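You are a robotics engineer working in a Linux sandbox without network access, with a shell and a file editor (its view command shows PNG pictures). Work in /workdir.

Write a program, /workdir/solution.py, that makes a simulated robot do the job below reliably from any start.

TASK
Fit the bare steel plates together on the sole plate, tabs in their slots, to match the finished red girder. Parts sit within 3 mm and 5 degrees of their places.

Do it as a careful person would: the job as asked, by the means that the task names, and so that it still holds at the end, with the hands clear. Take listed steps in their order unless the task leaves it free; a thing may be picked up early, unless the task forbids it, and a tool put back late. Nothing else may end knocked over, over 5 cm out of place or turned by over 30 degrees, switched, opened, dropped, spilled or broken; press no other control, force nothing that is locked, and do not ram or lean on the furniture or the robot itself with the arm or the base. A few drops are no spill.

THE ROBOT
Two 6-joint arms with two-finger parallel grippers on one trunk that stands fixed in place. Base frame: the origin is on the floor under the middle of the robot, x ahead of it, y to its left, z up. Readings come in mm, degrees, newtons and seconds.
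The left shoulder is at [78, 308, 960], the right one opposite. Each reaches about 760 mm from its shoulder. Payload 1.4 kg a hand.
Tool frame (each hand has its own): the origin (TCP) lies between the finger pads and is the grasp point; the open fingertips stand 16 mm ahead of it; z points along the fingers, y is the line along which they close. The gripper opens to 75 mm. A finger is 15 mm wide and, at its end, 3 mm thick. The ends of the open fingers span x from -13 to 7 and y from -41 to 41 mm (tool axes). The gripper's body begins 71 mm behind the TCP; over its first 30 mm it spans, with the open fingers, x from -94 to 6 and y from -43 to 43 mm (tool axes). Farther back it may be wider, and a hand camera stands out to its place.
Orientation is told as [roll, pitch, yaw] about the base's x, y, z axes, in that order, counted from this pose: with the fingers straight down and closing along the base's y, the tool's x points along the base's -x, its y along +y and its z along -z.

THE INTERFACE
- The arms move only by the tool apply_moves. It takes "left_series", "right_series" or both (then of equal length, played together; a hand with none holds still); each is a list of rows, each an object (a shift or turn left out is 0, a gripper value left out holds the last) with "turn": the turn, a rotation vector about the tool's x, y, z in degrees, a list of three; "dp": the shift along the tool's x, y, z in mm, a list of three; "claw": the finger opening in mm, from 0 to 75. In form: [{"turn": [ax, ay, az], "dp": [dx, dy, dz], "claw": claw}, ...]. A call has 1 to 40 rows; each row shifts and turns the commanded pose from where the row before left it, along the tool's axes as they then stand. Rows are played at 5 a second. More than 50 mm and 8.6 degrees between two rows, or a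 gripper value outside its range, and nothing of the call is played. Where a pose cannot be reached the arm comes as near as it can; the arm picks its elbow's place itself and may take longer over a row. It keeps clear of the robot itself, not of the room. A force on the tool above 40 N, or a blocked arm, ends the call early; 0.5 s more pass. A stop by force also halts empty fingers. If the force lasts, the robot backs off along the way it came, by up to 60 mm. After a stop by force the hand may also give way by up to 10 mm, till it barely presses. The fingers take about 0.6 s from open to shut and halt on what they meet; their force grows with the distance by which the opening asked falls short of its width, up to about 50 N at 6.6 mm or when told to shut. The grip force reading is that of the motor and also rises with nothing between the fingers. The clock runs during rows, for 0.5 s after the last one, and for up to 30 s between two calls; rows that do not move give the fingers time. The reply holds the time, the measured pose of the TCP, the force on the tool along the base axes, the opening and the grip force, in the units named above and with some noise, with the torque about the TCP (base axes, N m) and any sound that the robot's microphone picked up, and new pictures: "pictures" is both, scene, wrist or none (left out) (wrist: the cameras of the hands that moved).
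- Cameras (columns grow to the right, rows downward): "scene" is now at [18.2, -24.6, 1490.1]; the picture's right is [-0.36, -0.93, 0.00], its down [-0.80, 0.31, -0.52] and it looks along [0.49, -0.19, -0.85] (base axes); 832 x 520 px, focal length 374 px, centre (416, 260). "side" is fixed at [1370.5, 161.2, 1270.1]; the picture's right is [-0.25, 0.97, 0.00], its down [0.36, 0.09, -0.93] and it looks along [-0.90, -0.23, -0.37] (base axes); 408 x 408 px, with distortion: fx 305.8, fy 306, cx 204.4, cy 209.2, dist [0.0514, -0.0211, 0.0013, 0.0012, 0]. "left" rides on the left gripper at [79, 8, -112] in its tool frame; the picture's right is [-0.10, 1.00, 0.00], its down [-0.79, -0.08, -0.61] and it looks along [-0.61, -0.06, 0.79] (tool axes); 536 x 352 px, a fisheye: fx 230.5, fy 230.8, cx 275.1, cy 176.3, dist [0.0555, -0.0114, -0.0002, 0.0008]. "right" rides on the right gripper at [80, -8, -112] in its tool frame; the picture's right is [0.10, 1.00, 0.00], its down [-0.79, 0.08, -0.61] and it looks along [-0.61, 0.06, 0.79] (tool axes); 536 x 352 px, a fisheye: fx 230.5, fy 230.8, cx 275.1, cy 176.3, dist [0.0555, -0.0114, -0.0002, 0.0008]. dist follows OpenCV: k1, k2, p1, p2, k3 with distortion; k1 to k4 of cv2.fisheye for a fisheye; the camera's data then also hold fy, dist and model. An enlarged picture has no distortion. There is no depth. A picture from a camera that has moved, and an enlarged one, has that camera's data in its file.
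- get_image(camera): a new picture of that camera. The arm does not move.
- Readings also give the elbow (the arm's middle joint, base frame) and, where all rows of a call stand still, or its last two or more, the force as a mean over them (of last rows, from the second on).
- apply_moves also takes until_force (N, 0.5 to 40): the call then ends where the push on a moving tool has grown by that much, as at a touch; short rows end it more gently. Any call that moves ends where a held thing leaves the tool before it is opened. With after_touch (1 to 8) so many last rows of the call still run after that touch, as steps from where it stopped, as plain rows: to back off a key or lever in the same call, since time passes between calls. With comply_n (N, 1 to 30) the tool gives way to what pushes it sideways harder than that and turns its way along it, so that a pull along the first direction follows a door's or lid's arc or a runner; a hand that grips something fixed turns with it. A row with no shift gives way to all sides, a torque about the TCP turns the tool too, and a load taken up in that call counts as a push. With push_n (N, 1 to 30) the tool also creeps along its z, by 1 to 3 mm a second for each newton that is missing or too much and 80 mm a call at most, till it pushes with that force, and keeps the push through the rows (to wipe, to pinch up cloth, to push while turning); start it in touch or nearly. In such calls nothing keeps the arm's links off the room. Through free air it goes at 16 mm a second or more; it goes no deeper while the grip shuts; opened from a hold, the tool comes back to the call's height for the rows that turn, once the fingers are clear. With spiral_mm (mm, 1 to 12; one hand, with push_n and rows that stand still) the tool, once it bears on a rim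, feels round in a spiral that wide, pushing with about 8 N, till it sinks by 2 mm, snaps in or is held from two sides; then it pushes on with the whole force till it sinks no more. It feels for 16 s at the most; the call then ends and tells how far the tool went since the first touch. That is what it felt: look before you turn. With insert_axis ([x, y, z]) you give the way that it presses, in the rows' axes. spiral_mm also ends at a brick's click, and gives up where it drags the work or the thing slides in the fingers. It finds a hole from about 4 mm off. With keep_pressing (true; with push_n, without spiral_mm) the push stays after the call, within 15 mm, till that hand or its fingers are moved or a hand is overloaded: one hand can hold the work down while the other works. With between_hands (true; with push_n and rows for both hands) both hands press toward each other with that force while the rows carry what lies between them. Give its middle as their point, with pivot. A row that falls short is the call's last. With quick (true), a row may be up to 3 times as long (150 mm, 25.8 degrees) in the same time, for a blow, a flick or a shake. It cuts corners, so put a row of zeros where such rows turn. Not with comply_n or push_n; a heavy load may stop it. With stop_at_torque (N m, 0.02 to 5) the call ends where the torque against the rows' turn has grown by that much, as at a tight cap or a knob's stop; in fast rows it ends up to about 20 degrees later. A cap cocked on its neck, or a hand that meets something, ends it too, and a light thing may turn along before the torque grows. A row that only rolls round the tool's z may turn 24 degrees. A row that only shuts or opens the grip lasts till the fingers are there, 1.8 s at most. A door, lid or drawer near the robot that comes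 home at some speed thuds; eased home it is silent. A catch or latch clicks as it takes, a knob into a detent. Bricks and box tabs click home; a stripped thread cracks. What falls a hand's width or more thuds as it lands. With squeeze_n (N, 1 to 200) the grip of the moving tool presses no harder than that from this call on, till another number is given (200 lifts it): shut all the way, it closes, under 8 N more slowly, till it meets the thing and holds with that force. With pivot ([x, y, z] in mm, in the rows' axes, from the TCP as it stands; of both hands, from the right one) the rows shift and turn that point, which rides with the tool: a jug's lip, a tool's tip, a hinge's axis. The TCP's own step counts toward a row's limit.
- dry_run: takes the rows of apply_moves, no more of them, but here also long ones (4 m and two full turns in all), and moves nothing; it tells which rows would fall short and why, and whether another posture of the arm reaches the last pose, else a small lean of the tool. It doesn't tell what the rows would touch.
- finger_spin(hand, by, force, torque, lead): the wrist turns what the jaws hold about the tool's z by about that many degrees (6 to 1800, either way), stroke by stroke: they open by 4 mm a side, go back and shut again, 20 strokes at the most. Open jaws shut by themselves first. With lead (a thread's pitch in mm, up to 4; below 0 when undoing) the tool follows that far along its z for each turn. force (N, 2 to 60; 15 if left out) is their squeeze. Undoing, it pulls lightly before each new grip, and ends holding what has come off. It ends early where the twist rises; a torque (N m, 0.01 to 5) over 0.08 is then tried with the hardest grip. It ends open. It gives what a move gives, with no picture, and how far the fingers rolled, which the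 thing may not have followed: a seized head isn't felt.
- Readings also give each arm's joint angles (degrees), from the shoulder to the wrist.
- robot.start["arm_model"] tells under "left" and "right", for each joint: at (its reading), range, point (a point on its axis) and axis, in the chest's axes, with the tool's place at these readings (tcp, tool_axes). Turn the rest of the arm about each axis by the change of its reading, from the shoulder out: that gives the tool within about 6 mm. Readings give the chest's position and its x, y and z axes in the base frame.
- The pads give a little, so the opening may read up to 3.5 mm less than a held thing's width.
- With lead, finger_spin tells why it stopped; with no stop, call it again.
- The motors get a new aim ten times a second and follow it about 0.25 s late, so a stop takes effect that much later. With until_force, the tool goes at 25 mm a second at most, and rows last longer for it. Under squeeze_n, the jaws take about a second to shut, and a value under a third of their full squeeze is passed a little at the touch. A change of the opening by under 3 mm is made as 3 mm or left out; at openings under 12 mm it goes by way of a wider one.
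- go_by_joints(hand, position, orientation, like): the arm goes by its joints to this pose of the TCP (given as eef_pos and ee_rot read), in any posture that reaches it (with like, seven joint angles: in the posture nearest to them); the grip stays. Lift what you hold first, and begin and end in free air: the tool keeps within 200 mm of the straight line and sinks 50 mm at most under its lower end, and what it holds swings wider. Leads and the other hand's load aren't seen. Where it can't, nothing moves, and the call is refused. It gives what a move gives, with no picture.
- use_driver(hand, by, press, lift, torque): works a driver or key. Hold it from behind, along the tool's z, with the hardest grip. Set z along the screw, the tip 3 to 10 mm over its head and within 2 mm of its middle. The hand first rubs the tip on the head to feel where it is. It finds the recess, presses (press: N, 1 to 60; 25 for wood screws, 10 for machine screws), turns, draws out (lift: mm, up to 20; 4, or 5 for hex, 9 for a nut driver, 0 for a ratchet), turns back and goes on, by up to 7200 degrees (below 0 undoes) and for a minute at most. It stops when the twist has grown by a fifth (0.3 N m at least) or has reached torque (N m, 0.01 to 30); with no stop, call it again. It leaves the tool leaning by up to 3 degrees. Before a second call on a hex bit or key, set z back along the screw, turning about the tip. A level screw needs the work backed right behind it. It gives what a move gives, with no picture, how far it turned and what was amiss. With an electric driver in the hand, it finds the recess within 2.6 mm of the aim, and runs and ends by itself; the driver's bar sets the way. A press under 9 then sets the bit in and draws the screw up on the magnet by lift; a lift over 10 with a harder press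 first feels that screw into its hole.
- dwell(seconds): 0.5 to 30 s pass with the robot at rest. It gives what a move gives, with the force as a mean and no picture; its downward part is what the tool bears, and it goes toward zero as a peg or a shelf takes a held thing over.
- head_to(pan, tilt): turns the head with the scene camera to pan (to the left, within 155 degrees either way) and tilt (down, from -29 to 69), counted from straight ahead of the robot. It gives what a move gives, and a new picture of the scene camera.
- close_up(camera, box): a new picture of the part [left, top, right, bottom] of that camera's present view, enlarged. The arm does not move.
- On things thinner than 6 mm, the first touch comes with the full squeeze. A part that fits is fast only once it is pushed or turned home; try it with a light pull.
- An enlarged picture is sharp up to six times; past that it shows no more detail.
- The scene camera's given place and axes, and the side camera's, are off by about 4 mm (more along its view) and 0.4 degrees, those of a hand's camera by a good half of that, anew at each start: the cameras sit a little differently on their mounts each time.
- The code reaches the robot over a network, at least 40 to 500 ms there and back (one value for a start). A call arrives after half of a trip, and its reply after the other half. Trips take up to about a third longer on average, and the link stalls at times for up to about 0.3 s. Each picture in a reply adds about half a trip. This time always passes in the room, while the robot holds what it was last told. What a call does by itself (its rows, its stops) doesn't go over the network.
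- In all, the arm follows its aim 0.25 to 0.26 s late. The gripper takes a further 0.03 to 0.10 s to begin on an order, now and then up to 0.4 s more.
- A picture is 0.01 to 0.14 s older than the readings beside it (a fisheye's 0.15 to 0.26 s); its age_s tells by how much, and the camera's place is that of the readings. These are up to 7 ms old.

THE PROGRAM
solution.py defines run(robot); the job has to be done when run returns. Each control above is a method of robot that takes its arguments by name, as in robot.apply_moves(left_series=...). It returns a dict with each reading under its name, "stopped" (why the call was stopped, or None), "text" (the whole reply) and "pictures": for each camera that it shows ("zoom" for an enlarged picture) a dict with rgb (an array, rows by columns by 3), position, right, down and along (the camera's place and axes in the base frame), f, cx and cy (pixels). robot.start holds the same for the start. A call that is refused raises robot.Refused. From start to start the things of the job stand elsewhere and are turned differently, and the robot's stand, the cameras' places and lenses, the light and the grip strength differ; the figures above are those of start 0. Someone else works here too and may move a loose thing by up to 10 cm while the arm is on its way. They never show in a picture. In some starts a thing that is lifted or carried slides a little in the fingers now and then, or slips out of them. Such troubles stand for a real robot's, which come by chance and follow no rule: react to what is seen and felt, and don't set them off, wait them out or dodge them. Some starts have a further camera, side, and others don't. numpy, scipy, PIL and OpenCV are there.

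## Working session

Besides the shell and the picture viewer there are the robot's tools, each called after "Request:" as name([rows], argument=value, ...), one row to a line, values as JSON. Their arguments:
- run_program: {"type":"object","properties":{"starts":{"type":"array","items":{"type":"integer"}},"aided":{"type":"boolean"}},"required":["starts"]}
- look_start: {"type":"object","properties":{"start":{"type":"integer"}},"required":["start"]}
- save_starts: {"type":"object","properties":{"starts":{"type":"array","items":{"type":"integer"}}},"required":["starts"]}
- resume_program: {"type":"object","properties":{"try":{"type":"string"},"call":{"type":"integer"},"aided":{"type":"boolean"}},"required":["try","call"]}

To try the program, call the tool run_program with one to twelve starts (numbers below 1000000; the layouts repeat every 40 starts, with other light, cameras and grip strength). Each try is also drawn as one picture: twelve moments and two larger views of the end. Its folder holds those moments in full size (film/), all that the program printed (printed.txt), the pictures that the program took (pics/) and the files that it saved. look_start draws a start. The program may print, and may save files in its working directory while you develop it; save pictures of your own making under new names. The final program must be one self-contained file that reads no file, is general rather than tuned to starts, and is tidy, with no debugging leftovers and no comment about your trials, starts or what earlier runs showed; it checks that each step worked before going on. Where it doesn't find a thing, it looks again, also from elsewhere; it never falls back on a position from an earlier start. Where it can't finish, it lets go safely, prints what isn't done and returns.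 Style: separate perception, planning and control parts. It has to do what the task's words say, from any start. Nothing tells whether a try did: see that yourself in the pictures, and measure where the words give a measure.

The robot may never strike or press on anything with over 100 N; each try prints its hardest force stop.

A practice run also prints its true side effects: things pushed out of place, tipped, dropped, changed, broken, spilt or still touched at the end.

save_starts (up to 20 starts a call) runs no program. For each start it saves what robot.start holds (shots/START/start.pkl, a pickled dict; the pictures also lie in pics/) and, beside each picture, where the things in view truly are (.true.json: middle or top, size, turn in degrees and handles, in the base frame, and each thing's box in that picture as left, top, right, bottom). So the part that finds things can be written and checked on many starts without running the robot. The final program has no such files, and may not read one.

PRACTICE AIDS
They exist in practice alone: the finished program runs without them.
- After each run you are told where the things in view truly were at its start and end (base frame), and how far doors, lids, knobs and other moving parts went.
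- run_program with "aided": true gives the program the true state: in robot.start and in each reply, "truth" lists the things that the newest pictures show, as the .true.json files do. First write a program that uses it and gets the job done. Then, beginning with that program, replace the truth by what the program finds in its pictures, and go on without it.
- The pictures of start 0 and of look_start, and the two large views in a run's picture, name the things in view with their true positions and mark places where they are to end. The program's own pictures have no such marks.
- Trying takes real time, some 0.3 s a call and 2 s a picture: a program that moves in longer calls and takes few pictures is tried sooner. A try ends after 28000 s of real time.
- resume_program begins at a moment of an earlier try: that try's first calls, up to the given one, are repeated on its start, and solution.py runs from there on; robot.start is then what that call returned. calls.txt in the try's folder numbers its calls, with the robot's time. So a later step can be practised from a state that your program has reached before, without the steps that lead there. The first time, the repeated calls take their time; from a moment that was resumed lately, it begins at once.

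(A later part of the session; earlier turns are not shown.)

```bash
cd /workdir; cat src/80_job.py src/60_arm.py
```

```text
# ---------------------------------------------------------------------------
# The job
# ---------------------------------------------------------------------------

ATTEMPTS = 7
INSPECTIONS = (4, len(PLACES))  # with so many plates in: before the flange covers them, and at the end


class Job:
    """Surveys the bench, brings the sole plate within reach and fits the plates in order."""

    def __init__(self, robot):
        self.arms = {side: Arm(robot, side) for side in ("left", "right")}
        self.surveyor = Surveyor(robot)
        self.scene = self.planner = self.sites = None
        self.workers = {}

    def prepare(self):
        for arm in self.arms.values():
            arm.go_home_by_joints()
        self.scene = self.surveyor.survey()
        self.workers = {side: Worker(arm, self.scene) for side, arm in self.arms.items()}
        for worker, mate in itertools.permutations(self.workers.values()):
            worker.mate = mate
        self.planner = TransferPlanner(self.scene, {side: arm.calibration for side, arm in self.arms.items()})
        for worker in self.workers.values():
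            self.persist(worker.calibrate)

    def persist(self, step, *arguments):
        """Does a step; after a trouble it clears the hands, looks at the bench anew and tries again."""
        for attempt in range(ATTEMPTS):
            try:
                if attempt:
                    self.take_stock()
                return step(*arguments)
            except Trouble as trouble:
                print(f"Trouble: {trouble}.")
        raise Trouble("a step failed too often")

    def plate_at(self, index):
        shape, place = PLACES[index]
        plates = self.scene.landmarks(self.scene.sole) if self.scene else []
        return next((plate for plate in plates if plate.shape is shape and is_seated(plate, place)), None)

    def is_done(self, index):
        plate = self.plate_at(index)
        return plate is not None and is_true(plate, PLACES[index][1])

    def side_views(self, points, support=None):
        return [view for worker in self.workers.values() for view in worker.watch(points, support)]

    def find_again(self, plates):
        for body in self.surveyor.update(self.scene, plates, self.side_views):
            raise Trouble(f"the {body.shape.name} is not to be found")

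    def inspect(self, loose_plates=()):
        """Measures how the plates sit on the sole plate, with the head's camera and both hands' from their homes."""
        scene, sole = self.scene, self.scene.sole
        for worker in self.workers.values():
            worker.go_home()
        self.find_again(loose_plates)
        fitted, lost = scene.landmarks(sole)[1:], []
        views = [self.surveyor.sole_view, *self.side_views(sole.corners(10, 120), sole)] if fitted else []
        for plate in fitted:
            support = refit(views, plate, scene.bodies(), 12, 10)
            DBG('   sits',plate.shape.name,twist(plate.local)[:3],'%.1f %.1f'%(tilt_of(plate.local),yaw_of(plate.local)))
            if support is not None and support < 0.25:
                lost.append(plate)
        if lost:
            self.find_again(lost)

    def take_stock(self):
        for worker in self.workers.values():
            worker.withdraw()
        busy = [arm.load for arm in self.arms.values()] + self.scene.landmarks(self.scene.sole)
        self.inspect([plate for plate in self.scene.plates if plate not in busy])

    def employ(self, side):
        """The worker of this side, once the other one has gone home."""
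        self.workers[side].mate.go_home()
        return self.workers[side]

    def bring_sole_within_reach(self):
        self.sites = self.sites or SitePlanner(self.planner)
        for _ in range(8):
            stroke = self.sites.next_stroke()
            if stroke is None:
                break
            DBG('===== stroke',stroke.side,stroke.point,stroke.relief,desc(stroke.grasp.tool),twist(stroke.path[-1]))
            worker = self.employ(stroke.side)
            worker.pull(stroke)
            worker.go_home()
            self.find_again([])
        self.scene.sole.local = self.sites.better_way_round()

    def fill(self, index):
        """Carries a plate to the place with this index, by way of the bench if it needs another grasp."""
        shape, place = PLACES[index]
        for _ in range(7):
            fitted = [self.plate_at(other) for other in range(len(PLACES))]
            if fitted[index]:
                return
            holder = next((worker for worker in self.workers.values() if worker.arm.load), None)
            if holder is None:
                plates = [plate for plate in self.scene.plates if plate.shape is shape and plate not in fitted]
                places = [later for (like, later), plate in zip(PLACES, fitted) if like is shape and not plate]
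                transfer = self.planner.next_transfer(plates, places)
            elif holder.arm.load.shape is shape and not (holder.is_balked and holder.source.parent in self.scene.fixtures):
                transfer = self.planner.onward_transfer(holder.arm.load, holder.arm.side, holder.grasp, place)
            else:
                transfer = Transfer(holder.arm.load, holder.arm.side, holder.grasp, holder.source)
            DBG('=====',shape.name,transfer.side,desc(transfer.grasp.tool),transfer.grasp.width,'sole' if transfer.target.parent else ('hand' if transfer.regrasp else 'bench'))
            worker = self.employ(transfer.side)
            if holder is None:
                worker.grab(transfer.plate, transfer.grasp)
                Insertion(worker, worker.source).take_out()
            if transfer.regrasp is None:
                Insertion(worker, transfer.target).run()
            elif worker.hold_out(transfer.target.world, transfer.grasp):
                worker.mate.take_over(transfer.regrasp)
        raise Trouble(f"the {shape.name} did not get to its place")

    def straighten(self, index):
        """Sets the plate in a place true; gives whether a hand could get at it."""
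        transfer = self.planner.adjustment(self.plate_at(index), PLACES[index][1])
        if transfer:
            DBG('===== straighten',transfer.plate.shape.name,transfer.side,desc(transfer.grasp.tool),'sole')
            worker = self.employ(transfer.side)
            worker.grab(transfer.plate, transfer.grasp)
            Insertion(worker, transfer.target).adjust()
        return transfer is not None

    def complete(self, count):
        """Sees to it that the first so many places are filled and their plates sit true."""
        for _ in range(3):
            for index in range(count):
                self.fill(index)
            if count not in INSPECTIONS and self.is_done(count - 1):
                return
            self.inspect()
            faults = [index for index in range(count) if not self.is_done(index)]
            if not [index for index in faults if not self.plate_at(index) or self.straighten(index)]:
                return

    def build(self):
        self.prepare()
        self.persist(self.bring_sole_within_reach)
        for count in range(1, len(PLACES) + 1):
            self.persist(self.complete, count)

    def leave(self):
        """Puts back what the hands still hold, or else on the bench, and takes them clear of the work."""
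        for worker in self.workers.values():
            arm = worker.arm
            for attempt in range(4):
                try:
                    worker.withdraw()
                    if arm.load and worker.grasp in rescue_grasps(arm.load.shape):
                        worker.lay_back()
                    elif arm.load and worker.source.parent and attempt == 0:
                        Insertion(worker, worker.source).run()
                    elif arm.load:
                        worker.set_down(self.planner.parking_spot(arm.load, arm.side, worker.grasp))
                except (Trouble, arm.robot.Refused) as trouble:
                    print(f"Trouble: {trouble}.")


def run(robot):
    job = Job(robot)
    try:
        job.build()
    except (Trouble, robot.Refused) as trouble:
        print(f"Stopping: {trouble}.")
    job.leave()
    missing = [shape.name for index, (shape, _) in enumerate(PLACES) if not job.is_done(index)]
    print("Not properly fitted: " + ", ".join(missing) + "." if missing else "The girder is complete.")
# ---------------------------------------------------------------------------
# Control: one soft arm
# ---------------------------------------------------------------------------

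JOINT_STIFFNESS = 1000 * np.radians([80, 80, 80, 10, 10, 10])  # N mm for a degree
JOINT_PLAY = np.array([0.23, 0.3, 0.1, 0.12, 0.13, 0.11])  # degrees that a joint trails its command
BACKLASH = np.array([0.1, 0.0, 0.0, 0.0, 0.0, 0.0])  # degrees of that which its reading does not show
ROW_SECONDS = 0.2
ROWS_PER_CALL = 40
ZERO = np.zeros(3)


def rest(count):
    return [{"dp": [0.0, 0.0, 0.0]}] * count


class Arm:
    """Drives the tool to true poses, allowing for the joints' give, friction and offsets."""

    def __init__(self, robot, side):
        self.robot, self.side, self.reply = robot, side, robot.start
        self.kinematics = Kinematics(robot.start, side)
        self.calibration = Calibration(self.kinematics)
        self.hand = Node(local=self.read())
        self.camera = Node(local=inverse(self.read()) @ camera_pose(robot.start["pictures"][side]), parent=self.hand)
        self.lens = self.camera.local[:3, 3]
        outward = np.sign(self.kinematics.base[1])
        self.home = fingertips_at(self.kinematics.base + (175, 165 * outward, 10), -12 * outward, 30)
        self.load, self.is_shut = None, False
        self.restart_from(self.read())

    def restart_from(self, command):
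        self.command, self.aim = command, self.kinematics.joints(command)
        self.heading, self.trim, self.give = np.zeros((3, 6))

    def read(self):
        turn = Rotation.from_euler("xyz", self.reply[self.side + "_ee_rot"], degrees=True)
        return pose(self.reply[self.side + "_eef_pos"], turn.as_rotvec(degrees=True)) @ FINGERS_DOWN

    @property
    def joints(self):
        return self.kinematics.joints(self.read()) - BACKLASH * self.heading

    @property
    def opening(self):
        return self.reply[self.side + "_width"]

    def take_reply(self, reply):
        self.reply = reply
        self.hand.local = self.calibration.tool(self.joints)

    def play(self, rows):
        for first in range(0, len(rows), ROWS_PER_CALL):
            self.take_reply(self.robot.apply_moves(**{self.side + "_series": rows[first:first + ROWS_PER_CALL]}))
            if self.reply["stopped"] or any("out of reach" in key for key in self.reply):
                self.restart_from(self.read())
                raise Trouble(self.reply["stopped"] or f"the {self.side} arm fell short of a pose")

    def deflection(self, joints, force, point):
        """How far the joints give when they bear the load and exert a force at a point of the tool frame."""
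        tool, jacobian = self.kinematics.forward(joints + self.calibration.offsets)
        efforts = [(force, point)]
        if self.load:
            efforts.append((UP * NEWTONS[self.load.shape], apply(self.load.local, self.load.shape.middle)))
        torque = np.zeros(6)
        for effort, place in efforts:
            effort = effort @ tool[:3, :3]
            torque += np.degrees(effort @ jacobian[:3]) + np.cross(place, effort) @ jacobian[3:]
        return torque / JOINT_STIFFNESS

    def row_to(self, aim, give, effort=0.0):
        """The row that takes the joints to aim while they give by so much, effort of which is for a force."""
        self.heading = np.clip(self.heading + (aim + give - self.aim - self.give + effort / 2) / 0.1, -1, 1)
        self.aim, self.give = aim, give
        joints = np.clip(aim + give + self.trim + JOINT_PLAY * self.heading, *self.kinematics.limits.T)
        command = self.kinematics.forward(joints)[0]
        step, self.command = offset(self.command, command), command
        return {"dp": step[:3].tolist(), "turn": step[3:].tolist()}

    def rows_along(self, aims, force=ZERO, point=ZERO):
        """Rows through these joint readings, over the first few of which the force builds up."""
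        before = self.give - self.deflection(self.aim, force, point)
        effort = self.deflection(self.aim, force, point) - self.deflection(self.aim, ZERO, ZERO)
        ramp = int(np.abs(before / (1, 1, 1, 2, 2, 2)).max() / 0.5) + 1
        aims = list(aims) + [aims[-1]] * (ramp - len(aims))
        return [self.row_to(aim, self.deflection(aim, force, point) + before * max(0, 1 - (i + 1) / ramp), effort)
                for i, aim in enumerate(aims)]

    def rows_toward(self, goal, speed, force=ZERO, point=ZERO):
        """Rows along the straight line to a true pose, at speed in millimetres a second."""
        start = self.calibration.tool(self.aim)
        shares = np.linspace(0, 1, int(travel(start, goal) / (speed * ROW_SECONDS)) + 2)[1:]
        return self.rows_along([self.calibration.joints(between(start, goal, share)) for share in shares], force, point)

    def move(self, *goals, speed=50, force=ZERO, point=ZERO):
        self.play([row for goal in goals for row in self.rows_toward(goal, speed, force, point)] + rest(2))

    def follow(self, route):
        """Goes through the joint readings of a route, with a gentle start and stop."""
        corners = [self.aim, *route]
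        path = np.vstack([np.linspace(first, second, 9) for first, second in zip(corners, corners[1:])])
        tools = [self.kinematics.forward(joints)[0] for joints in path]
        lengths = np.cumsum([0] + [travel(first, second) + 1e-6 for first, second in zip(tools, tools[1:])])
        phase = np.linspace(0, 1, int(lengths[-1] / 20) + 3)[1:]
        stops = lengths[-1] * (phase - (0.55 * np.sin(2 * np.pi * phase) + 0.15 * np.sin(4 * np.pi * phase)) / (2 * np.pi))
        self.give, self.trim = self.give + self.trim, np.zeros(6)
        self.play(self.rows_along(np.array([np.interp(stops, lengths, column) for column in path.T]).T) + rest(3))
        if travel(self.read(), tools[-1]) > 20:  # so far off in free air, the rows count from another command than ours
            self.aim = self.joints
            self.command = self.kinematics.forward(self.aim + self.give + JOINT_PLAY * self.heading)[0]

    def accept_position(self):
        """Takes the joints' readings as the aim that the present command achieves."""
        self.trim = np.clip(self.trim + self.aim - self.joints, -1.5, 1.5)
        self.aim = self.joints

    def relax(self):
        """Stops pushing and bearing, so that the hand stays put when the fingers open."""
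        self.load = None
        self.aim, self.give, self.trim = self.joints, self.aim + self.give + self.trim - self.joints, np.zeros(6)
        rows = self.rows_along([self.aim])
        self.heading = np.zeros(6)
        self.play(rows + [self.row_to(self.aim, self.give)])

    def grip(self, opening):
        self.is_shut = opening == 0
        self.play([{"claw": float(opening)}] + rest(1))

    def go_home_by_joints(self):
        """Goes from free air to the home pose, before anything is known of the bench."""
        self.restart_from(self.home)
        orientation = Rotation.from_matrix((self.home @ FINGERS_DOWN)[:3, :3]).as_euler("xyz", degrees=True)
        try:
            self.take_reply(self.robot.go_by_joints(hand=self.side, position=self.home[:3, 3].tolist(),
                                                    orientation=orientation.tolist(), like=np.insert(self.aim, 2, 0).tolist()))
        except self.robot.Refused:
            self.restart_from(self.read())
            self.follow([self.kinematics.joints(self.home)])

    def view(self, box=None):
        """A new picture of the hand's camera, or of the part of it in the box, once the arm has stopped swaying."""
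        for _ in range(3):
            reply = self.robot.close_up(camera=self.side, box=box) if box else self.robot.get_image(camera=self.side)
            picture = reply["pictures"]["zoom" if box else self.side]
            if np.linalg.norm(apply(self.read(), self.lens) - picture["position"]) < 2:
                break
            self.play(rest(5))
        return View(picture, self.camera)
```

```bash
cd /workdir; cat src/00_head.py src/10_shapes.py
```

```text
"""Builds a tab-and-slot girder from loose steel plates with two soft arms.

Perception fits the edges of plate models to the pictures of the head and hand
cameras, planning chooses arms, grasps and paths, and control servoes each
plate into its slots and checks the result.
"""
import contextlib
import copy
import functools
import itertools
import operator

import cv2
import numpy as np
from scipy import ndimage
from scipy.optimize import linear_sum_assignment
from scipy.spatial import cKDTree
from scipy.spatial.transform import Rotation

# ---------------------------------------------------------------------------
# Geometry (millimetres and degrees; poses are 4 x 4 matrices)
# ---------------------------------------------------------------------------

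FIRST = operator.itemgetter(0)
UP = np.array([0.0, 0.0, 1.0])
FINGERS_DOWN = np.diag([-1.0, 1.0, -1.0, 1.0])


def unit(vector):
    return vector / np.maximum(np.linalg.norm(vector, axis=-1, keepdims=True), 1e-12)


def pose(position=(0, 0, 0), turn=(0, 0, 0)):
    """The pose with this position and rotation vector."""
    matrix = np.eye(4)
    matrix[:3, :3] = cv2.Rodrigues(np.radians(np.asarray(turn, float)))[0]
    matrix[:3, 3] = position
    return matrix


def poses(twists):
    """The poses for many rows of a position and a rotation vector."""
    matrices = np.tile(np.eye(4), (len(twists), 1, 1))
    matrices[:, :3, :3] = Rotation.from_rotvec(twists[:, 3:], degrees=True).as_matrix()
    matrices[:, :3, 3] = twists[:, :3]
    return matrices


def lattice(spans, steps):
    """All the rows whose entries run from minus their span to plus it, in these steps."""
    counts = np.floor(np.divide(spans, steps) + 1e-6).astype(int)
    return (np.indices(2 * counts + 1).reshape(len(counts), -1).T - counts) * np.asarray(steps, float)


def level_pose(x, y, z, yaw=0.0):
    return pose((x, y, z), (0, 0, yaw))


def inverse(matrix):
    result = np.eye(4)
    result[:3, :3] = matrix[:3, :3].T
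    result[:3, 3] = -matrix[:3, :3].T @ matrix[:3, 3]
    return result


def twist(matrix):
    """Position and rotation vector of a pose, as six numbers."""
    return np.r_[matrix[:3, 3], Rotation.from_matrix(matrix[:3, :3]).as_rotvec(degrees=True)]


def offset(origin, target):
    """Where target lies in the axes of origin, as a twist."""
    return twist(inverse(origin) @ target)


def apply(matrix, points):
    return np.asarray(points, float) @ matrix[:3, :3].T + matrix[:3, 3]


def yaw_of(matrix):
    return float(np.degrees(np.arctan2(matrix[1, 0], matrix[0, 0])))


def tilt_of(matrix):
    return float(np.degrees(np.arccos(np.clip(matrix[2, 2], -1, 1))))


def raised(matrix, height):
    result = np.array(matrix)
    result[..., 2, 3] += height
    return result


def between(start, end, share):
    """The pose that lies this share of the straight way from start to end."""
    result = start @ pose(turn=offset(start, end)[3:] * share)
    result[:3, 3] += (end[:3, 3] - start[:3, 3]) * share
    return result


def wrapped(angle, period=360.0):
    return (angle + period / 2) % period - period / 2


def level_hull(points):
    """The points that span the hull of them all as seen from above, counter-clockwise."""
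    return points[cv2.convexHull(points[:, :2].astype(np.float32), returnPoints=False)[:, 0]]


def evenly_along(line, count):
    lengths = np.r_[0, np.cumsum(np.linalg.norm(np.diff(line, axis=0), axis=1))]
    return np.array([np.interp(np.linspace(0, lengths[-1], count), lengths, column) for column in line.T]).T


# ---------------------------------------------------------------------------
# Models of the plates and their racks
# ---------------------------------------------------------------------------

GAUGE = 6.0
SLOT = 7.0
CHAMFER = 2.0
TAB_CHAMFER = 1.5
RAIL_HEIGHT = 20.0
UPRIGHT = pose(turn=(90, 0, 0))


class Prism:
    """A counter-clockwise outline with holes, extruded along its frame's z."""

    CELL = 0.5
    RIM = 30.0

    def __init__(self, outline, holes, thickness, frame):
        self.loops = [np.array(outline, float)] + [np.array(hole, float)[::-1] for hole in holes]
        self.frame, self.half = frame, thickness / 2
        self.low = np.r_[self.loops[0].min(0), -self.half]
        self.high = np.r_[self.loops[0].max(0), self.half]
        self.is_box = len(outline) == 4 and not holes
        self.corner = self.low[:2] - self.RIM
        size = np.ceil((self.high[:2] + self.RIM - self.corner) / self.CELL).astype(int)
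        across, along = np.meshgrid(*[self.corner[i] + (np.arange(size[i]) + 0.5) * self.CELL for i in (0, 1)],
                                    indexing="ij")
        solid = np.zeros(size, bool)
        for loop in self.loops:
            for a, b in zip(loop, np.roll(loop, -1, 0)):
                if a[1] != b[1]:
                    crossing = a[0] + (along - a[1]) * (b[0] - a[0]) / (b[1] - a[1])
                    solid ^= ((a[1] > along) != (b[1] > along)) & (across < crossing)
        self.field = self.CELL * np.where(solid, 0.5 - ndimage.distance_transform_edt(solid),
                                          ndimage.distance_transform_edt(~solid) - 0.5)

    def moved(self, place):
        twin = copy.copy(self)
        twin.frame = place @ self.frame
        return twin

    def outline_distance(self, points):
        exact = (points[..., :2] - self.corner) / self.CELL
        inside = np.clip(exact, 0, np.array(self.field.shape) - 1)
        cells = inside.astype(int)
        return self.field[cells[..., 0], cells[..., 1]] + self.CELL * np.linalg.norm(exact - inside, axis=-1)

    def distance(self, points):
        """Signed distance of points that are given in the prism's frame."""
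        flat, deep = self.outline_distance(points), np.abs(points[..., 2]) - self.half
        return np.hypot(np.maximum(flat, 0), np.maximum(deep, 0)) + np.minimum(np.maximum(flat, deep), 0)

    def edges(self):
        """Yields each sharp edge: its ends, and the normal and span of both its faces."""
        depth = UP * self.half
        for loop in self.loops:
            corners = np.c_[loop, np.zeros(len(loop))]
            sides = np.roll(corners, -1, 0) - corners
            normals = unit(np.cross(sides, UP))
            for i, (corner, side, normal) in enumerate(zip(corners, sides, normals)):
                for sign in (1, -1):
                    yield (corner + sign * depth, corner + side + sign * depth,
                           sign * UP, -8 * normal, normal, -2 * sign * depth)
                if normal @ normals[i - 1] < 0.8:
                    yield corner - depth, corner + depth, normal, side, normals[i - 1], -sides[i - 1]


class Shape:
    """A rigid set of prisms, with points a millimetre apart along their edges."""

    def __init__(self, name, *prisms):
        self.name, self.prisms = name, prisms
        points, vectors, order = [], [], []
        for prism in prisms:
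            for start, end, *faces in prism.edges():
                count = max(1, int(np.linalg.norm(end - start) - 1))
                steps = np.arange(count) - (count - 1) / 2
                points.append(apply(prism.frame, (start + end) / 2 + steps[:, None] * unit(end - start)))
                vectors.append(np.tile(np.array([unit(end - start), *faces]) @ prism.frame[:3, :3].T, (count, 1, 1)))
                order.append(np.arange(count) - count // 2)
        self.points, self.order = np.concatenate(points), np.concatenate(order)
        vectors = np.concatenate(vectors)
        self.tangents, self.normals, self.spans = vectors[:, 0], vectors[:, 1::2], vectors[:, 2::2]
        self.low, self.high = self.points.min(0), self.points.max(0)
        self.middle = (self.low + self.high) / 2
        self.outline = self.points[self.order % 8 == 0]
        self.frames = np.array([prism.frame for prism in prisms])

    def distance(self, points):
        return np.min([prism.distance(apply(inverse(prism.frame), points)) for prism in self.prisms], axis=0)


class Wire:
    """Bare lines that a camera sees from either side, to be fitted like a shape's edges."""

    prisms = ()

    def __init__(self, lines):
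        pieces = [np.linspace(start, end, int(np.linalg.norm(end - start)) + 2)
                  for line in lines for start, end in zip(line, line[1:])]
        self.points = np.vstack([piece[1:-1] for piece in pieces])
        self.tangents = unit(np.vstack([piece[2:] - piece[1:-1] for piece in pieces]))
        self.order = np.arange(len(self.points))
        self.normals = np.tile([UP, -UP], (len(self.points), 1, 1))
        self.spans = 50 * (self.normals + 1)


def rectangle(x, y, length, width):
    return [(x + i * length / 2, y + j * width / 2) for i, j in ((-1, -1), (1, -1), (1, 1), (-1, 1))]


def circle(x, y, diameter):
    angles = np.radians(np.arange(0, 360, 22.5))
    return list(zip(x + diameter / 2 * np.cos(angles), y + diameter / 2 * np.sin(angles)))


def tab(x, width, root, tip):
    """Corners of a chamfered tab, in counter-clockwise order."""
    way = np.sign(root - tip)
    flank = [(width / 2, root), (width / 2, tip + way * TAB_CHAMFER), (width / 2 - TAB_CHAMFER, tip)]
    return [(x - way * a, b) for a, b in flank] + [(x + way * a, b) for a, b in flank[::-1]]


def notch(x, mouth, end):
    """Corners of an open slot with a chamfered mouth, in counter-clockwise order."""
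    way = np.sign(end - mouth)
    flank = [(SLOT / 2 + CHAMFER, mouth), (SLOT / 2, mouth + way * CHAMFER), (SLOT / 2, end)]
    return [(x - way * a, b) for a, b in flank] + [(x + way * a, b) for a, b in flank[::-1]]


def block(x, y, z, length, width, height, holes=()):
    return Prism(rectangle(0, 0, length, width), holes, height, pose((x, y, z + height / 2)))


def upright_plate(name, outline, holes=()):
    return Shape(name, Prism(outline, holes, GAUGE, UPRIGHT))


def rack(name, length, width, rail_places, rail_length):
    rails = [block(x, y + side * 8, 8, rail_length, 8, RAIL_HEIGHT) for x, y in rail_places for side in (-1, 1)]
    return Shape(name, block(0, 0, 0, length, width, 8), *rails)


def fingertips(opening):
    """The outline of both fingertips in the tool frame, as the hand's camera sees it."""
    rim = np.array([(6, 15, -30), (6, 11.5, -22), (6, 7.5, -12), (6, 5.9, -2), (6, 3, 14), (6, 0, 14),
                    (-4.7, 0, 14), (-14.5, 0.3, 6), (-22, 0.5, -2), (-42, 1.4, -30)]) + (0, opening / 2, 0)
    return Wire([rim, rim * (1, -1, 1)])


SOLE = Shape("sole plate", block(0, 0, 0, 260, 110, 10,
                                 [rectangle(x, 0, 25, SLOT) for x in (-85, 85)]
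                                 + [rectangle(x, y, SLOT, 21) for x in (-114, 114) for y in (-28, 28)]))
FLANGE = Shape("flange plate", block(0, 0, 0, 219, 58, GAUGE,
                                     [rectangle(x, 0, 19, SLOT) for x in (-30, 30)]
                                     + [rectangle(x, y, SLOT, 13) for x in (-80, 80) for y in (-16, 16)]))
WEB = upright_plate("web", [(-110, 9), *tab(-85, 24, 9, 0), *tab(85, 24, 9, 0), (110, 9), (110, 73),
                            *notch(60, 73, 40.3), *tab(30, 18, 73, 78.4), *notch(0, 73, 40.3),
                            *tab(-30, 18, 73, 78.4), *notch(-60, 73, 40.3), (-110, 73)])
STIFFENER = upright_plate("stiffener", [(-50, 0), *notch(0, 0, 33), (50, 0), (50, 14),
                                        (28, 63.4), (-28, 63.4), (-50, 14)])
END_PLATE = upright_plate("end plate", [(-50, 9), *tab(-28, 20, 9, 0), *tab(28, 20, 9, 0), (50, 9), (50, 91),
                                        (-50, 91)], [circle(x, z, 14) for x in (-30, 30) for z in (30.7, 69)])
CLEAT = upright_plate("cleat", [(-28, 5.4), *tab(-16, 12, 5.4, 0), *tab(16, 12, 5.4, 0), (28, 5.4), (28, 57.4),
                                *notch(0, 57.4, 24.5), (-28, 57.4)], [circle(x, 41.4, 11) for x in (-17, 17)])
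GUSSET = upright_plate("gusset", [(-35, 0), *notch(20, 0, 21), (36, 0), (36, 46), (7, 46), (-35, 7.5)])

PLATE_RACK = rack("plate rack", 124, 250, [(0, y) for y in range(-100, 101, 50)], 90)
CLEAT_RACK = rack("cleat rack", 110, 200, [(0, y) for y in range(-75, 76, 50)], 70)
WEB_RACK = rack("web rack", 250, 56, [(-85, 0), (85, 0)], 50)
BEARER = Shape("bearer", block(0, 0, 0, 180, 76, 8), *[block(x, 0, 8, 15, 72, 14) for x in (-55, 55)])

NEWTONS = {WEB: 6.4, STIFFENER: 2.3, END_PLATE: 3.7, FLANGE: 5.6, CLEAT: 1.2, GUSSET: 1.1, SOLE: 21.3}
PLACES = ([(WEB, level_pose(0, 0, 1))]
          + [(STIFFENER, level_pose(x, 0, 10, 90)) for x in (0, -60, 60)]
          + [(FLANGE, level_pose(0, 0, 74))]
          + [(END_PLATE, level_pose(x, 0, 1, 90)) for x in (-114, 114)]
          + [(CLEAT, level_pose(80, 0, 74.6, 90)), (GUSSET, level_pose(60, 0, 80))]
          + [(CLEAT, level_pose(-80, 0, 74.6, 90)), (GUSSET, level_pose(-60, 0, 80, 180))])
SAMPLE = Shape("sample girder", *SOLE.prisms, *[shape.prisms[0].moved(place) for shape, place in PLACES])
STOCK = {PLATE_RACK: ([level_pose(0, y, 8) for y in range(-100, 101, 50)], [STIFFENER] * 3 + [END_PLATE] * 2),
         CLEAT_RACK: ([level_pose(0, y, 8) for y in range(-75, 76, 50)], [CLEAT, GUSSET] * 2),
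         WEB_RACK: ([level_pose(0, 0, 8)], [WEB])}


class Node:
    """A frame that hangs on a parent frame, with or without a shape."""

    def __init__(self, shape=None, local=None, parent=None):
        self.shape, self.parent = shape, parent
        self.local = np.eye(4) if local is None else local

    @property
    def world(self):
        return self.local if self.parent is None else self.parent.world @ self.local

    def corners(self, margin, headroom=0.0):
        """The corners of a box around the shape, in the world."""
        low, high = self.shape.low - margin, self.shape.high + margin + UP * headroom
        return apply(self.world, list(itertools.product(*zip(low, high))))

    def hang_on(self, parent):
        self.local = self.world if parent is None else inverse(parent.world) @ self.world
        self.parent = parent

    def rides_on(self, other):
        return self is other or (self.parent is not None and self.parent.rides_on(other))


def restore(places):
    for node, place in places.items():
        node.local = place
```

```bash
cd /workdir; cat src/20_vision.py src/25_scene.py src/28_hunt.py
```

```text
# ---------------------------------------------------------------------------
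# Perception: fitting model edges to pictures
# ---------------------------------------------------------------------------

DIRECTIONS = 12
GOOD_SUPPORT = 0.38
SURE_SUPPORT = 0.56
CLEAR_SUPPORT = 0.66


def edge_maps(image, spread, masks=(1,) * DIRECTIONS):
    """For each of DIRECTIONS edge normals, how clear an edge lies near each pixel (0 to 1)."""
    dx, dy = cv2.Scharr(image, -1, 1, 0, scale=1 / 32), cv2.Scharr(image, -1, 0, 1, scale=1 / 32)
    xx, xy, yy = (dx * dx).mean(2), (dx * dy).mean(2), (dy * dy).mean(2)
    strength = np.sqrt(xx + yy)
    ridge = np.maximum(strength - 0.8 * cv2.blur(strength, (7, 7)), 0)
    clarity = ridge ** 2 / (ridge ** 2 + 3.0)
    norm = np.hypot(xx - yy, 2 * xy) + 1e-6
    cos2, sin2 = (xx - yy) / norm, 2 * xy / norm
    disc = cv2.getStructuringElement(cv2.MORPH_ELLIPSE, (2 * spread + 1, 2 * spread + 1))
    maps = []
    for angle, mask in zip(np.arange(DIRECTIONS) * 2 * np.pi / DIRECTIONS, masks):
        agreement = np.clip((cos2 * float(np.cos(angle)) + sin2 * float(np.sin(angle)) - 0.75) / 0.2, 0, 1)
        maps.append(cv2.blur(cv2.dilate(clarity * agreement * mask, disc), (3, 3)))
    return np.array(maps)


def direction_bins(normals):
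    return np.round(np.arctan2(normals[..., 1], normals[..., 0]) * DIRECTIONS / np.pi).astype(int) % DIRECTIONS


def camera_pose(picture):
    axes = np.array([picture["right"], picture["down"], picture["along"]], float).T
    return pose(picture["position"], Rotation.from_matrix(axes).as_rotvec(degrees=True))


class View:
    """A picture together with the frame of the camera that took it."""

    def __init__(self, picture, camera):
        self.camera = camera
        self.image = cv2.GaussianBlur(np.asarray(picture["rgb"], np.float32), (0, 0), 0.7)
        self.size = np.array(self.image.shape[1::-1])
        self.focal = np.array([picture["f"], picture.get("fy", picture["f"])], float)
        self.centre = np.array([picture["cx"], picture["cy"]]) - 0.5
        self.fisheye = np.array(picture["dist"]) if picture.get("model") == "fisheye" else None
        self.usable = np.zeros(self.image.shape[:2], np.uint8)
        self.usable[3:-3, 3:-3] = 1
        if self.fisheye is not None:
            rows, columns = np.indices(self.usable.shape)
            self.usable[np.hypot(columns - self.centre[0], rows - self.centre[1]) > 0.47 * self.size[0]] = 0

    def pixels(self, points):
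        """Projects points that are given in the camera's frame."""
        if self.fisheye is None:
            return points[..., :2] / np.maximum(points[..., 2:], 1e-3) * self.focal + self.centre
        radius = np.maximum(np.hypot(points[..., 0], points[..., 1]), 1e-9)
        angle = np.arctan2(radius, points[..., 2])
        bent = angle * np.polyval([*self.fisheye[::-1], 1], np.minimum(angle, 1.6) ** 2)
        return points[..., :2] * (bent / radius)[..., None] * self.focal + self.centre

    def project(self, points):
        return self.pixels(apply(inverse(self.camera.world), points))

    def shows(self, pixels):
        cells = np.clip(np.round(pixels), 0, self.size - 1).astype(int)
        return self.usable[cells[..., 1], cells[..., 0]] > 0

    def box_around(self, points):
        """The part of the picture that shows these points, or None if it shows too little of them."""
        pixels = np.clip(self.project(points), 0, self.size)
        return np.r_[pixels.min(0), pixels.max(0)].astype(int).tolist() if np.ptp(pixels, axis=0).min() > 16 else None

    def hull_mask(self, pixels):
        hull = cv2.convexHull(np.clip(np.round(pixels), -1e4, 1e4).astype(np.int32))
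        return cv2.fillConvexPoly(np.zeros_like(self.usable), hull, 1)

    def mask_out(self, points):
        """Leaves out the part of the picture that the hull of these points covers."""
        self.usable[self.hull_mask(self.project(points)) > 0] = 0

    def colours(self, pixels):
        pixels = pixels.astype(np.float32)
        return cv2.remap(self.image, pixels[..., 0], pixels[..., 1], cv2.INTER_CUBIC, borderMode=cv2.BORDER_REPLICATE)


class Blockers:
    """The solids of some bodies, which may hide points from a camera."""

    SKIN = 0.2

    def __init__(self, bodies):
        solid = [body for body in bodies if body.shape.prisms]
        self.prisms = [prism for body in solid for prism in body.shape.prisms]
        self.into = np.linalg.inv(np.concatenate([np.zeros((0, 4, 4))] + [body.world @ body.shape.frames for body in solid]))
        self.low = np.reshape([prism.low + self.SKIN for prism in self.prisms], (-1, 3, 1))
        self.high = np.reshape([prism.high - self.SKIN for prism in self.prisms], (-1, 3, 1))

    def hide(self, eye, points):
        starts = self.into[:, :3, :3] @ points.T + self.into[:, :3, 3:]
        rays = self.into[:, :3, :3] @ (eye - points).T + 1e-9
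        first, second = (self.low - starts) / rays, (self.high - starts) / rays
        enter = np.maximum(np.minimum(first, second).max(1), 0)
        leave = np.minimum(np.maximum(first, second).min(1), 1)
        hidden = np.zeros(len(points), bool)
        for i in np.flatnonzero((enter < leave).any(1)):
            crossing = (enter[i] < leave[i]) & ~hidden
            if not self.prisms[i].is_box:
                shares = np.linspace(enter[i, crossing], leave[i, crossing], 14)[..., None]
                probes = starts[i].T[crossing] + shares * rays[i].T[crossing]
                crossing[crossing] = (self.prisms[i].outline_distance(probes) < -0.3).any(0)
            hidden |= crossing
        return hidden


class Contour:
    """The edge points of one body that a view should show, and the picture's edges near them."""

    def __init__(self, view, body, blockers, spacing=4.0):
        self.view, self.body = view, body
        shape = body.shape
        relative = inverse(view.camera.world) @ body.world
        facing = np.einsum("nfk,nk->nf", shape.normals, inverse(relative)[:3, 3] - shape.points) > 0
        index = np.flatnonzero(facing.any(1))
        pixels = view.pixels(apply(relative, shape.points[index]))
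        along = view.pixels(apply(relative, shape.points[index] + shape.tangents[index])) - pixels
        stride = 2 ** np.clip(np.round(np.log2(spacing / (np.linalg.norm(along, axis=1) + 1e-6))), 0, 8)
        keep = view.shows(pixels) & (shape.order[index] % stride == 0) & (stride <= 8 * spacing)
        index, pixels, along = index[keep], pixels[keep], unit(along[keep])
        normals = np.c_[-along[:, 1], along[:, 0]]
        beyond = view.pixels(apply(relative, shape.points[index, None] + shape.spans[index])) - pixels[:, None]
        sliver = (facing[index] & (np.abs(np.einsum("nfk,nk->nf", beyond, normals)) < 2.0)).any(1)
        keep = ~(sliver & facing[index].all(1))
        keep[keep] = ~blockers.hide(view.camera.world[:3, 3], apply(body.world, shape.points[index[keep]]))
        self.points, self.normals = shape.points[index[keep]], normals[keep]
        self.trust = np.where(sliver[keep], 0.4, 1.0)
        self.levels = self.merits = None

    def pixels(self):
        return self.view.project(apply(self.body.world, self.points))

    def find_edges(self, reach):
        """Notes the clearest edges of the picture within reach pixels across each point."""
        steps = np.arange(-reach - 1.5, reach + 1.75, 0.5)
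        pixels = self.pixels()
        line = pixels[:, None] + steps[:, None] * self.normals[:, None]
        aside = self.normals[:, None, ::-1] * (1.3, -1.3)
        profile = sum(self.view.colours(line + side * aside) for side in (-1, 0, 1)) / 3
        slope = np.sqrt(((profile[:, 3:] - profile[:, :-3]) ** 2).mean(2)) / 1.5
        before, here, after = slope[:, :-2], slope[:, 1:-1], slope[:, 2:]
        peaks = np.where((here > before) & (here >= after) & (here > 1.8), here, 0)
        shift = (steps[1:-4] + 0.75) + 0.25 * (after - before) / np.maximum(2 * here - before - after, 1e-3)
        best = np.argsort(-peaks, axis=1)[:, :4]
        strength = np.take_along_axis(peaks, best, 1)
        self.levels = (pixels * self.normals).sum(1)[:, None] + np.take_along_axis(shift * (peaks > 0), best, 1)
        self.merits = strength ** 2 / (strength ** 2 + 12.0)

    def match(self, tolerance):
        """Each point's distance to its likeliest edge in pixels, and how well the two agree (0 to 1)."""
        gaps = self.levels - (self.pixels() * self.normals).sum(1)[:, None]
        agreement = self.merits / (1 + (gaps / tolerance) ** 2) ** 2
        best = agreement.argmax(1)[:, None]
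        return np.take_along_axis(gaps, best, 1)[:, 0], np.take_along_axis(agreement, best, 1)[:, 0]

    def jacobian(self, nodes):
        """How each point moves across its edge as each of the nodes shifts and turns."""
        points = apply(self.body.world, self.points)
        nudged = self.view.project(points[:, None] + 0.01 * np.eye(3)) - self.view.project(points)[:, None]
        slope = np.einsum("nak,nk->na", nudged, self.normals) / 0.01
        columns = []
        for node in nodes:
            sign = int(self.body.rides_on(node)) - int(self.view.camera.rides_on(node))
            local = sign * slope @ node.world[:3, :3]
            columns += [local, np.radians(np.cross(apply(inverse(node.world), points), local))]
        return np.hstack(columns)


def contours_of(views, bodies, blockers, spacing=4.0):
    blockers = Blockers(blockers)
    found = [Contour(view, body, blockers, spacing) for view in views for body in bodies]
    return [contour for contour in found if len(contour.points)]


def search(views, bodies, blockers, node, moves, spread=2):
    """Tries the moves (poses) on a frame, and makes the one that lays the bodies' edges best on the pictures'."""
    scores = np.zeros(len(moves))
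    for view in views:
        contours = contours_of([view], bodies, blockers, spacing=6)
        if not contours:
            continue
        points = np.vstack([apply(inverse(node.world) @ contour.body.world, contour.points) for contour in contours])
        bins = direction_bins(np.vstack([contour.normals for contour in contours]))
        stride = len(points) // 400 + 1
        points, bins = points[::stride].astype(np.float32), bins[::stride]
        seen_moves = np.linalg.inv(moves) if view.camera.rides_on(node) else moves
        into = (inverse(view.camera.world) @ node.world @ seen_moves).astype(np.float32)
        maps = edge_maps(view.image, spread)
        maps[:, view.usable == 0] = maps.mean()
        for batch in np.array_split(np.arange(len(moves)), len(moves) // 500 + 1):
            pixels = view.pixels(points @ np.swapaxes(into[batch, :3, :3], 1, 2) + into[batch, None, :3, 3])
            cells = np.clip(np.round(pixels), 0, view.size - 1).astype(int)
            scores[batch] += stride * maps[bins, cells[..., 1], cells[..., 0]].sum(1)
    if scores.any():
        node.local = node.local @ moves[scores.argmax()]


class Fit:
    """Moves frames until the bodies' edges lie on those of the pictures.

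    doubts maps each frame that may move to the standard deviations of its six
    coordinates; they count from expected, or else from where the frame is now.
    """

    def __init__(self, views, bodies, blockers, doubts, reaches=(8, 4, 2), expected=None):
        self.nodes = list(doubts)
        self.expected = [(expected or {}).get(node, node.local) for node in self.nodes]
        self.stiffness = np.array([doubts[node] for node in self.nodes], float).ravel() ** -2
        self.information = np.diag(self.stiffness)
        for stage, reach in enumerate(reaches):
            if stage in (0, len(reaches) - 1):
                self.contours = contours_of(views, bodies, blockers)
            for contour in self.contours:
                contour.find_edges(reach + 1)
            if self.nodes and self.contours:
                jacobian = np.vstack([contour.jacobian(self.nodes) for contour in self.contours])
                for share in (0.9, 0.8, 0.7, 0.6, 0.5):
                    self.improve(jacobian, reach * share)

    def improve(self, jacobian, tolerance):
        gaps, weights = np.hstack([contour.match(tolerance) for contour in self.contours])
        weights = weights * np.hstack([contour.trust for contour in self.contours]) / tolerance ** 2
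        strain = np.hstack([offset(node.local, start) for node, start in zip(self.nodes, self.expected)])
        self.information = jacobian.T @ (jacobian * weights[:, None]) + np.diag(self.stiffness)
        step = np.linalg.solve(self.information, jacobian.T @ (weights * gaps) + self.stiffness * strain)
        for node, move in zip(self.nodes, step.reshape(-1, 6)):
            node.local = node.local @ pose(move[:3], move[3:])

    def chosen(self, bodies, view):
        return [contour for contour in self.contours
                if (bodies is None or contour.body in bodies) and view in (None, contour.view)]

    def count(self, bodies=None, view=None):
        return sum(float(contour.trust.sum()) for contour in self.chosen(bodies, view))

    def support(self, bodies=None, view=None):
        """The share of the edge points, of some bodies or in one view if named, that lie on an edge."""
        hits = sum(float((contour.match(1.6)[1] * contour.trust).sum()) for contour in self.chosen(bodies, view))
        return hits / (self.count(bodies, view) + 3.0)


def refit(views, plate, bodies, shift, turn):
    """Fits a plate anew, searching by so many millimetres and degrees if that fits clearly better.

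    Gives the support, or None if too little of the plate shows.
    """
    def fitted():
        fit = Fit(views, [plate], bodies, {plate: (1, 1, 0.7, 2, 1, 2)}, (4, 3, 2))
        return fit.support(), plate.local

    if Fit(views, [plate], bodies, {}, (2,)).count() < 60:
        return None
    trials = [fitted()]
    turns = poses(lattice((0, 0, 0, turn, turn / 2, turn), turn / 8))
    shifts = poses(lattice((shift, shift, shift, 0, 0, 0), shift / 6))
    for order in ((turns, shifts), (shifts, turns)):
        plate.local = trials[0][1]
        for moves in order:
            search(views, [plate], bodies, plate, moves)
        trials.append(fitted())
    support, plate.local = max(trials, key=lambda trial: trial[0] + 0.07 * (trial is trials[0]))
    DBG('   refit',plate.shape.name,offset(trials[0][1],plate.local),*['%.2f'%t[0] for t in trials])
    return support


class Scene:
    """What is known of the bench: its outline, the sole plate, the fixtures and the loose plates."""

    def __init__(self, outline, sole, fixtures, plates):
        self.outline, self.sole, self.fixtures, self.plates = outline, sole, fixtures, plates
        self.bench_height = sole.local[2, 3]
        self.lost_at = {}

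    def bodies(self, *left_out):
        return [body for body in (self.sole, *self.fixtures, *self.plates) if body not in left_out]

    def without(self, plates):
        twin = copy.copy(self)
        twin.plates = [plate for plate in self.plates if plate not in plates]
        return twin

    def put(self, plate, place):
        """Notes where a plate was found: on the sole plate if it sits in one of its places, and else loose."""
        if plate.shape is FLANGE and tilt_of(place) > 90:
            place = place @ pose(UP * GAUGE, (180, 0, 0))
        plate.parent, plate.local = self.sole, inverse(self.sole.world) @ place
        if not any(shape is plate.shape and is_seated(plate, seat) for shape, seat in PLACES):
            plate.hang_on(None)

    def landmarks(self, support=None):
        """A support with all that stands on it, or else all that is on the bench."""
        supports = [support] if support else [self.sole, *self.fixtures]
        return [body for body in self.bodies() if any(body.rides_on(support) for support in supports)]


# ---------------------------------------------------------------------------
# Perception: looking for a plate that may lie in any attitude
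# ---------------------------------------------------------------------------

CHANCE = 0.35  # an edge point that agrees less than this with the picture counts against a pose


def steel_mask(image, bench=None):
    """Where a picture has the colour of bare steel, judged against the bench (by default its greenest part)."""
    red, green, blue = np.log(cv2.GaussianBlur(image, (0, 0), 1.2) + 5).transpose(2, 0, 1)
    bench = green - red > np.percentile(green - red, 75) if bench is None else bench
    redness, blueness = [tint - np.median(tint[bench]) for tint in (red - green, blue - green)]
    return (redness > 0.08) & (redness < 0.55) & (blueness > 0.02)


@functools.cache
def attitudes(shape):
    """Turns of a plate that cover all the ways in which it may lie, and the millimetres between them."""
    step = 5 if shape.high[0] > 100 else 9
    angles = [(yaw, lean, spin) for lean in range(-90, 91, step) for spin in range(0, 360, step)
              for yaw in np.arange(0, 360 if shape is GUSSET else 180, step / max(np.cos(np.radians(lean)), 0.01))]
    turns = poses(np.c_[np.zeros((len(angles), 3)), Rotation.from_euler("ZXY", angles, True).as_rotvec(True)])
    turns = turns @ UPRIGHT @ pose(turn=-twist(shape.frames[0])[3:])
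    low = np.abs(turns[:, 2, :3]) @ (shape.high - shape.low) < 136
    return turns[low] @ pose(-shape.middle), np.radians(step) * np.linalg.norm(shape.high - shape.low) / 6


class Clues:
    """The edges of steel in a view that none of the known bodies accounts for."""

    def __init__(self, view, known, region, shape):
        self.view, self.shape = view, shape
        self.distance = np.linalg.norm(region.mean(0) - view.camera.world[:3, 3])
        self.scale = view.focal[0] / apply(inverse(view.camera.world), region.mean(0))[2]
        self.cell = max(2, round(attitudes(shape)[1] * self.scale))
        self.steel = steel_mask(view.image)
        explained = np.zeros((DIRECTIONS, *view.usable.shape), bool)
        for contour in contours_of([view], known, known, spacing=2):
            columns, rows = np.round(contour.pixels()).astype(int).T
            explained[direction_bins(contour.normals), rows, columns] = True
        self.open = ~ndimage.maximum_filter(explained, (3, 7, 7), mode="wrap")
        self.open &= ndimage.maximum_filter(self.steel, 5) & (view.usable & view.hull_mask(view.project(region)) > 0)
        self.maps = edge_maps(view.image, self.cell, self.open)
        prism = shape.prisms[0]
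        rim = np.flatnonzero(shape.normals[:, 0] @ prism.frame[:3, 2] > 0.9)
        rim = rim[::len(rim) // 70 + 1]
        self.normal, self.tangents = prism.frame[:3, 2], shape.tangents[rim]
        self.rim = shape.points[rim] - self.normal * prism.half

    def outlines(self, places):
        """For each pose of the plate, the pixels of its near face's rim, their direction bins and their weights."""
        relative = inverse(self.view.camera.world) @ places
        turns, shifts = np.swapaxes(relative[:, :3, :3], 1, 2), relative[:, None, :3, 3]
        facing = -(unit(shifts) * (self.normal @ turns)[:, None]).sum(-1, keepdims=True)
        points = (self.rim + np.sign(facing) * self.normal * GAUGE / 2) @ turns + shifts
        pixels = self.view.pixels(points)
        along = self.view.pixels(points + self.tangents @ turns) - pixels
        weights = np.linalg.norm(along, axis=-1) / self.scale * np.minimum(0.5 + 1.5 * np.abs(facing[..., 0]), 1)
        return pixels, direction_bins(along[..., ::-1] * (-1, 1)), weights

    def scores(self, places):
        pixels, bins, weights = self.outlines(places)
        cells = np.clip(np.round(pixels), 0, self.view.size - 1).astype(int)
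        return ((self.maps[bins, cells[..., 1], cells[..., 0]] - CHANCE) * weights * self.view.shows(pixels)).sum(1)

    def rays(self, pixels):
        flat = (pixels - self.view.centre) / self.view.focal
        return unit(np.insert(flat, 2, 1, axis=-1)) @ self.view.camera.world[:3, :3].T

    def hot_spots(self):
        """The pixels around which most of the clues lie."""
        radius = self.scale * np.linalg.norm(self.shape.high - self.shape.low) / 2
        heat = cv2.GaussianBlur(self.maps.max(0), (0, 0), radius / 2, borderType=cv2.BORDER_CONSTANT)
        least = max(heat.max() / 3, 0.03)
        for _ in range(3):
            _, warmth, _, spot = cv2.minMaxLoc(heat)
            if warmth > least:
                yield np.array(spot)
            cv2.circle(heat, spot, int(1.2 * radius), 0, -1)

    def guesses(self, spot, count=300, reach=12):
        """The poses that look most like the clues around a pixel, at no particular distance from the camera."""
        eye, ray, pad = self.view.camera.world[:3, 3], self.rays(spot), 2 * reach + 1
        coarse = np.pad((255 * self.maps[:, ::self.cell, ::self.cell]).astype(np.uint8), ((0, 0), (pad, pad), (pad, pad)))
        windows = np.lib.stride_tricks.sliding_window_view(coarse, (pad, pad), (1, 2))
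        places = pose(eye + ray * self.distance) @ attitudes(self.shape)[0]
        scores, shifts = [], []
        for batch in np.array_split(places, len(places) // 50):
            pixels, bins, weights = self.outlines(batch)
            cells = np.clip(np.round(pixels / self.cell) + reach + 1, 0, np.array(windows.shape[2:0:-1]) - 1).astype(int)
            matches = windows[bins, cells[..., 1], cells[..., 0]].reshape(*bins.shape, -1)
            table = (weights[:, None].astype(np.float32) @ matches.astype(np.float32))[:, 0] / 255
            scores += list(table.max(1) - CHANCE * weights.sum(1))
            shifts += list(table.argmax(1))
        best = np.argsort(scores)[-count:]
        rays = self.rays(spot + self.cell * lattice((reach, reach), 1)[np.array(shifts)[best], ::-1])
        return pose(eye) @ poses(np.c_[0 * rays, np.degrees(np.cross(ray, rays))]) @ pose(-eye) @ places[best]


def hunt(views, shape, scene, region):
    """Looks for a plate within a region's corners, and gives the support and the pose of the best fit."""
    known, trial = scene.bodies(), Node(shape)
    spheres = np.c_[shape.outline, np.zeros(len(shape.outline))]
    witnesses = [Clues(view, known, region, shape) for view in views]

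    def candidates(clues, spot):
        """The best of a view's guesses, each at the distance that suits the other views and the things around."""
        guesses = clues.guesses(spot)
        rays = guesses[:, :3] @ np.r_[shape.middle, 1] - clues.view.camera.world[:3, 3]
        lowest = (guesses[:, 2, :3] @ shape.outline.T).min(1) + guesses[:, 2, 3] - scene.bench_height
        places = np.repeat(guesses[None], 30, 0)
        places[..., :3, 3] += (3 * np.arange(30)[:, None] - lowest)[..., None] * rays / rays[:, 2:]
        places = places[np.abs(places[..., :2, 3] - region.mean(0)[:2]).max(-1) < np.ptp(region[:, 0]) * 0.75]
        scores = sum(np.maximum(witness.scores(places), 0) for witness in witnesses) - places[:, 2, 3] / 100
        best = np.argsort(-scores)[:1500]
        scores = scores[best] - np.maximum(np.abs(clearance(places[best], spheres[::2], known, scene.bench_height)) - 2, 0)
        chosen = []
        for place in places[best[np.argsort(-scores)]]:
            if len(chosen) < 6 and all(np.abs(place - other)[:3].max(0) @ (25, 25, 25, 1) > 20 for other in chosen):
                chosen.append(place)
        return chosen

    def fitted(place):
        trial.local = place
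        fit = Fit(views, [trial], known + [trial], {trial: (6, 6, 6, 8, 8, 8)}, (10, 7, 4, 3, 2))
        gain = 0.0
        for contour in fit.contours:
            clues = witnesses[views.index(contour.view)]
            columns, rows = np.clip(np.round(contour.pixels()), 0, contour.view.size - 1).astype(int).T
            new = clues.open[direction_bins(contour.normals), rows, columns]
            gain += (np.minimum(contour.match(1.6)[1] - CHANCE, new) * contour.trust).sum()
        gap = clearance(trial.local, spheres, known, scene.bench_height)
        return (gain * fit.support() / (1 + max(gap / 10 - 0.2, -gap / 2 - 0.75, 0)),
                max(fit.support(view=view) for view in views), trial.local)

    results = [fitted(place) for clues in witnesses for spot in clues.hot_spots() for place in candidates(clues, spot)]
    results.sort(key=lambda result: -result[0])
    DBG('   hunt',shape.name,len(views),*['%.0f %.2f %s'%(r[0],r[1],np.r_[apply(r[2],shape.middle),tilt_of(r[2])].round()) for r in results[:3]])
    return results[0][1:] if results and results[0][0] > 30 else (0.0, None)
```

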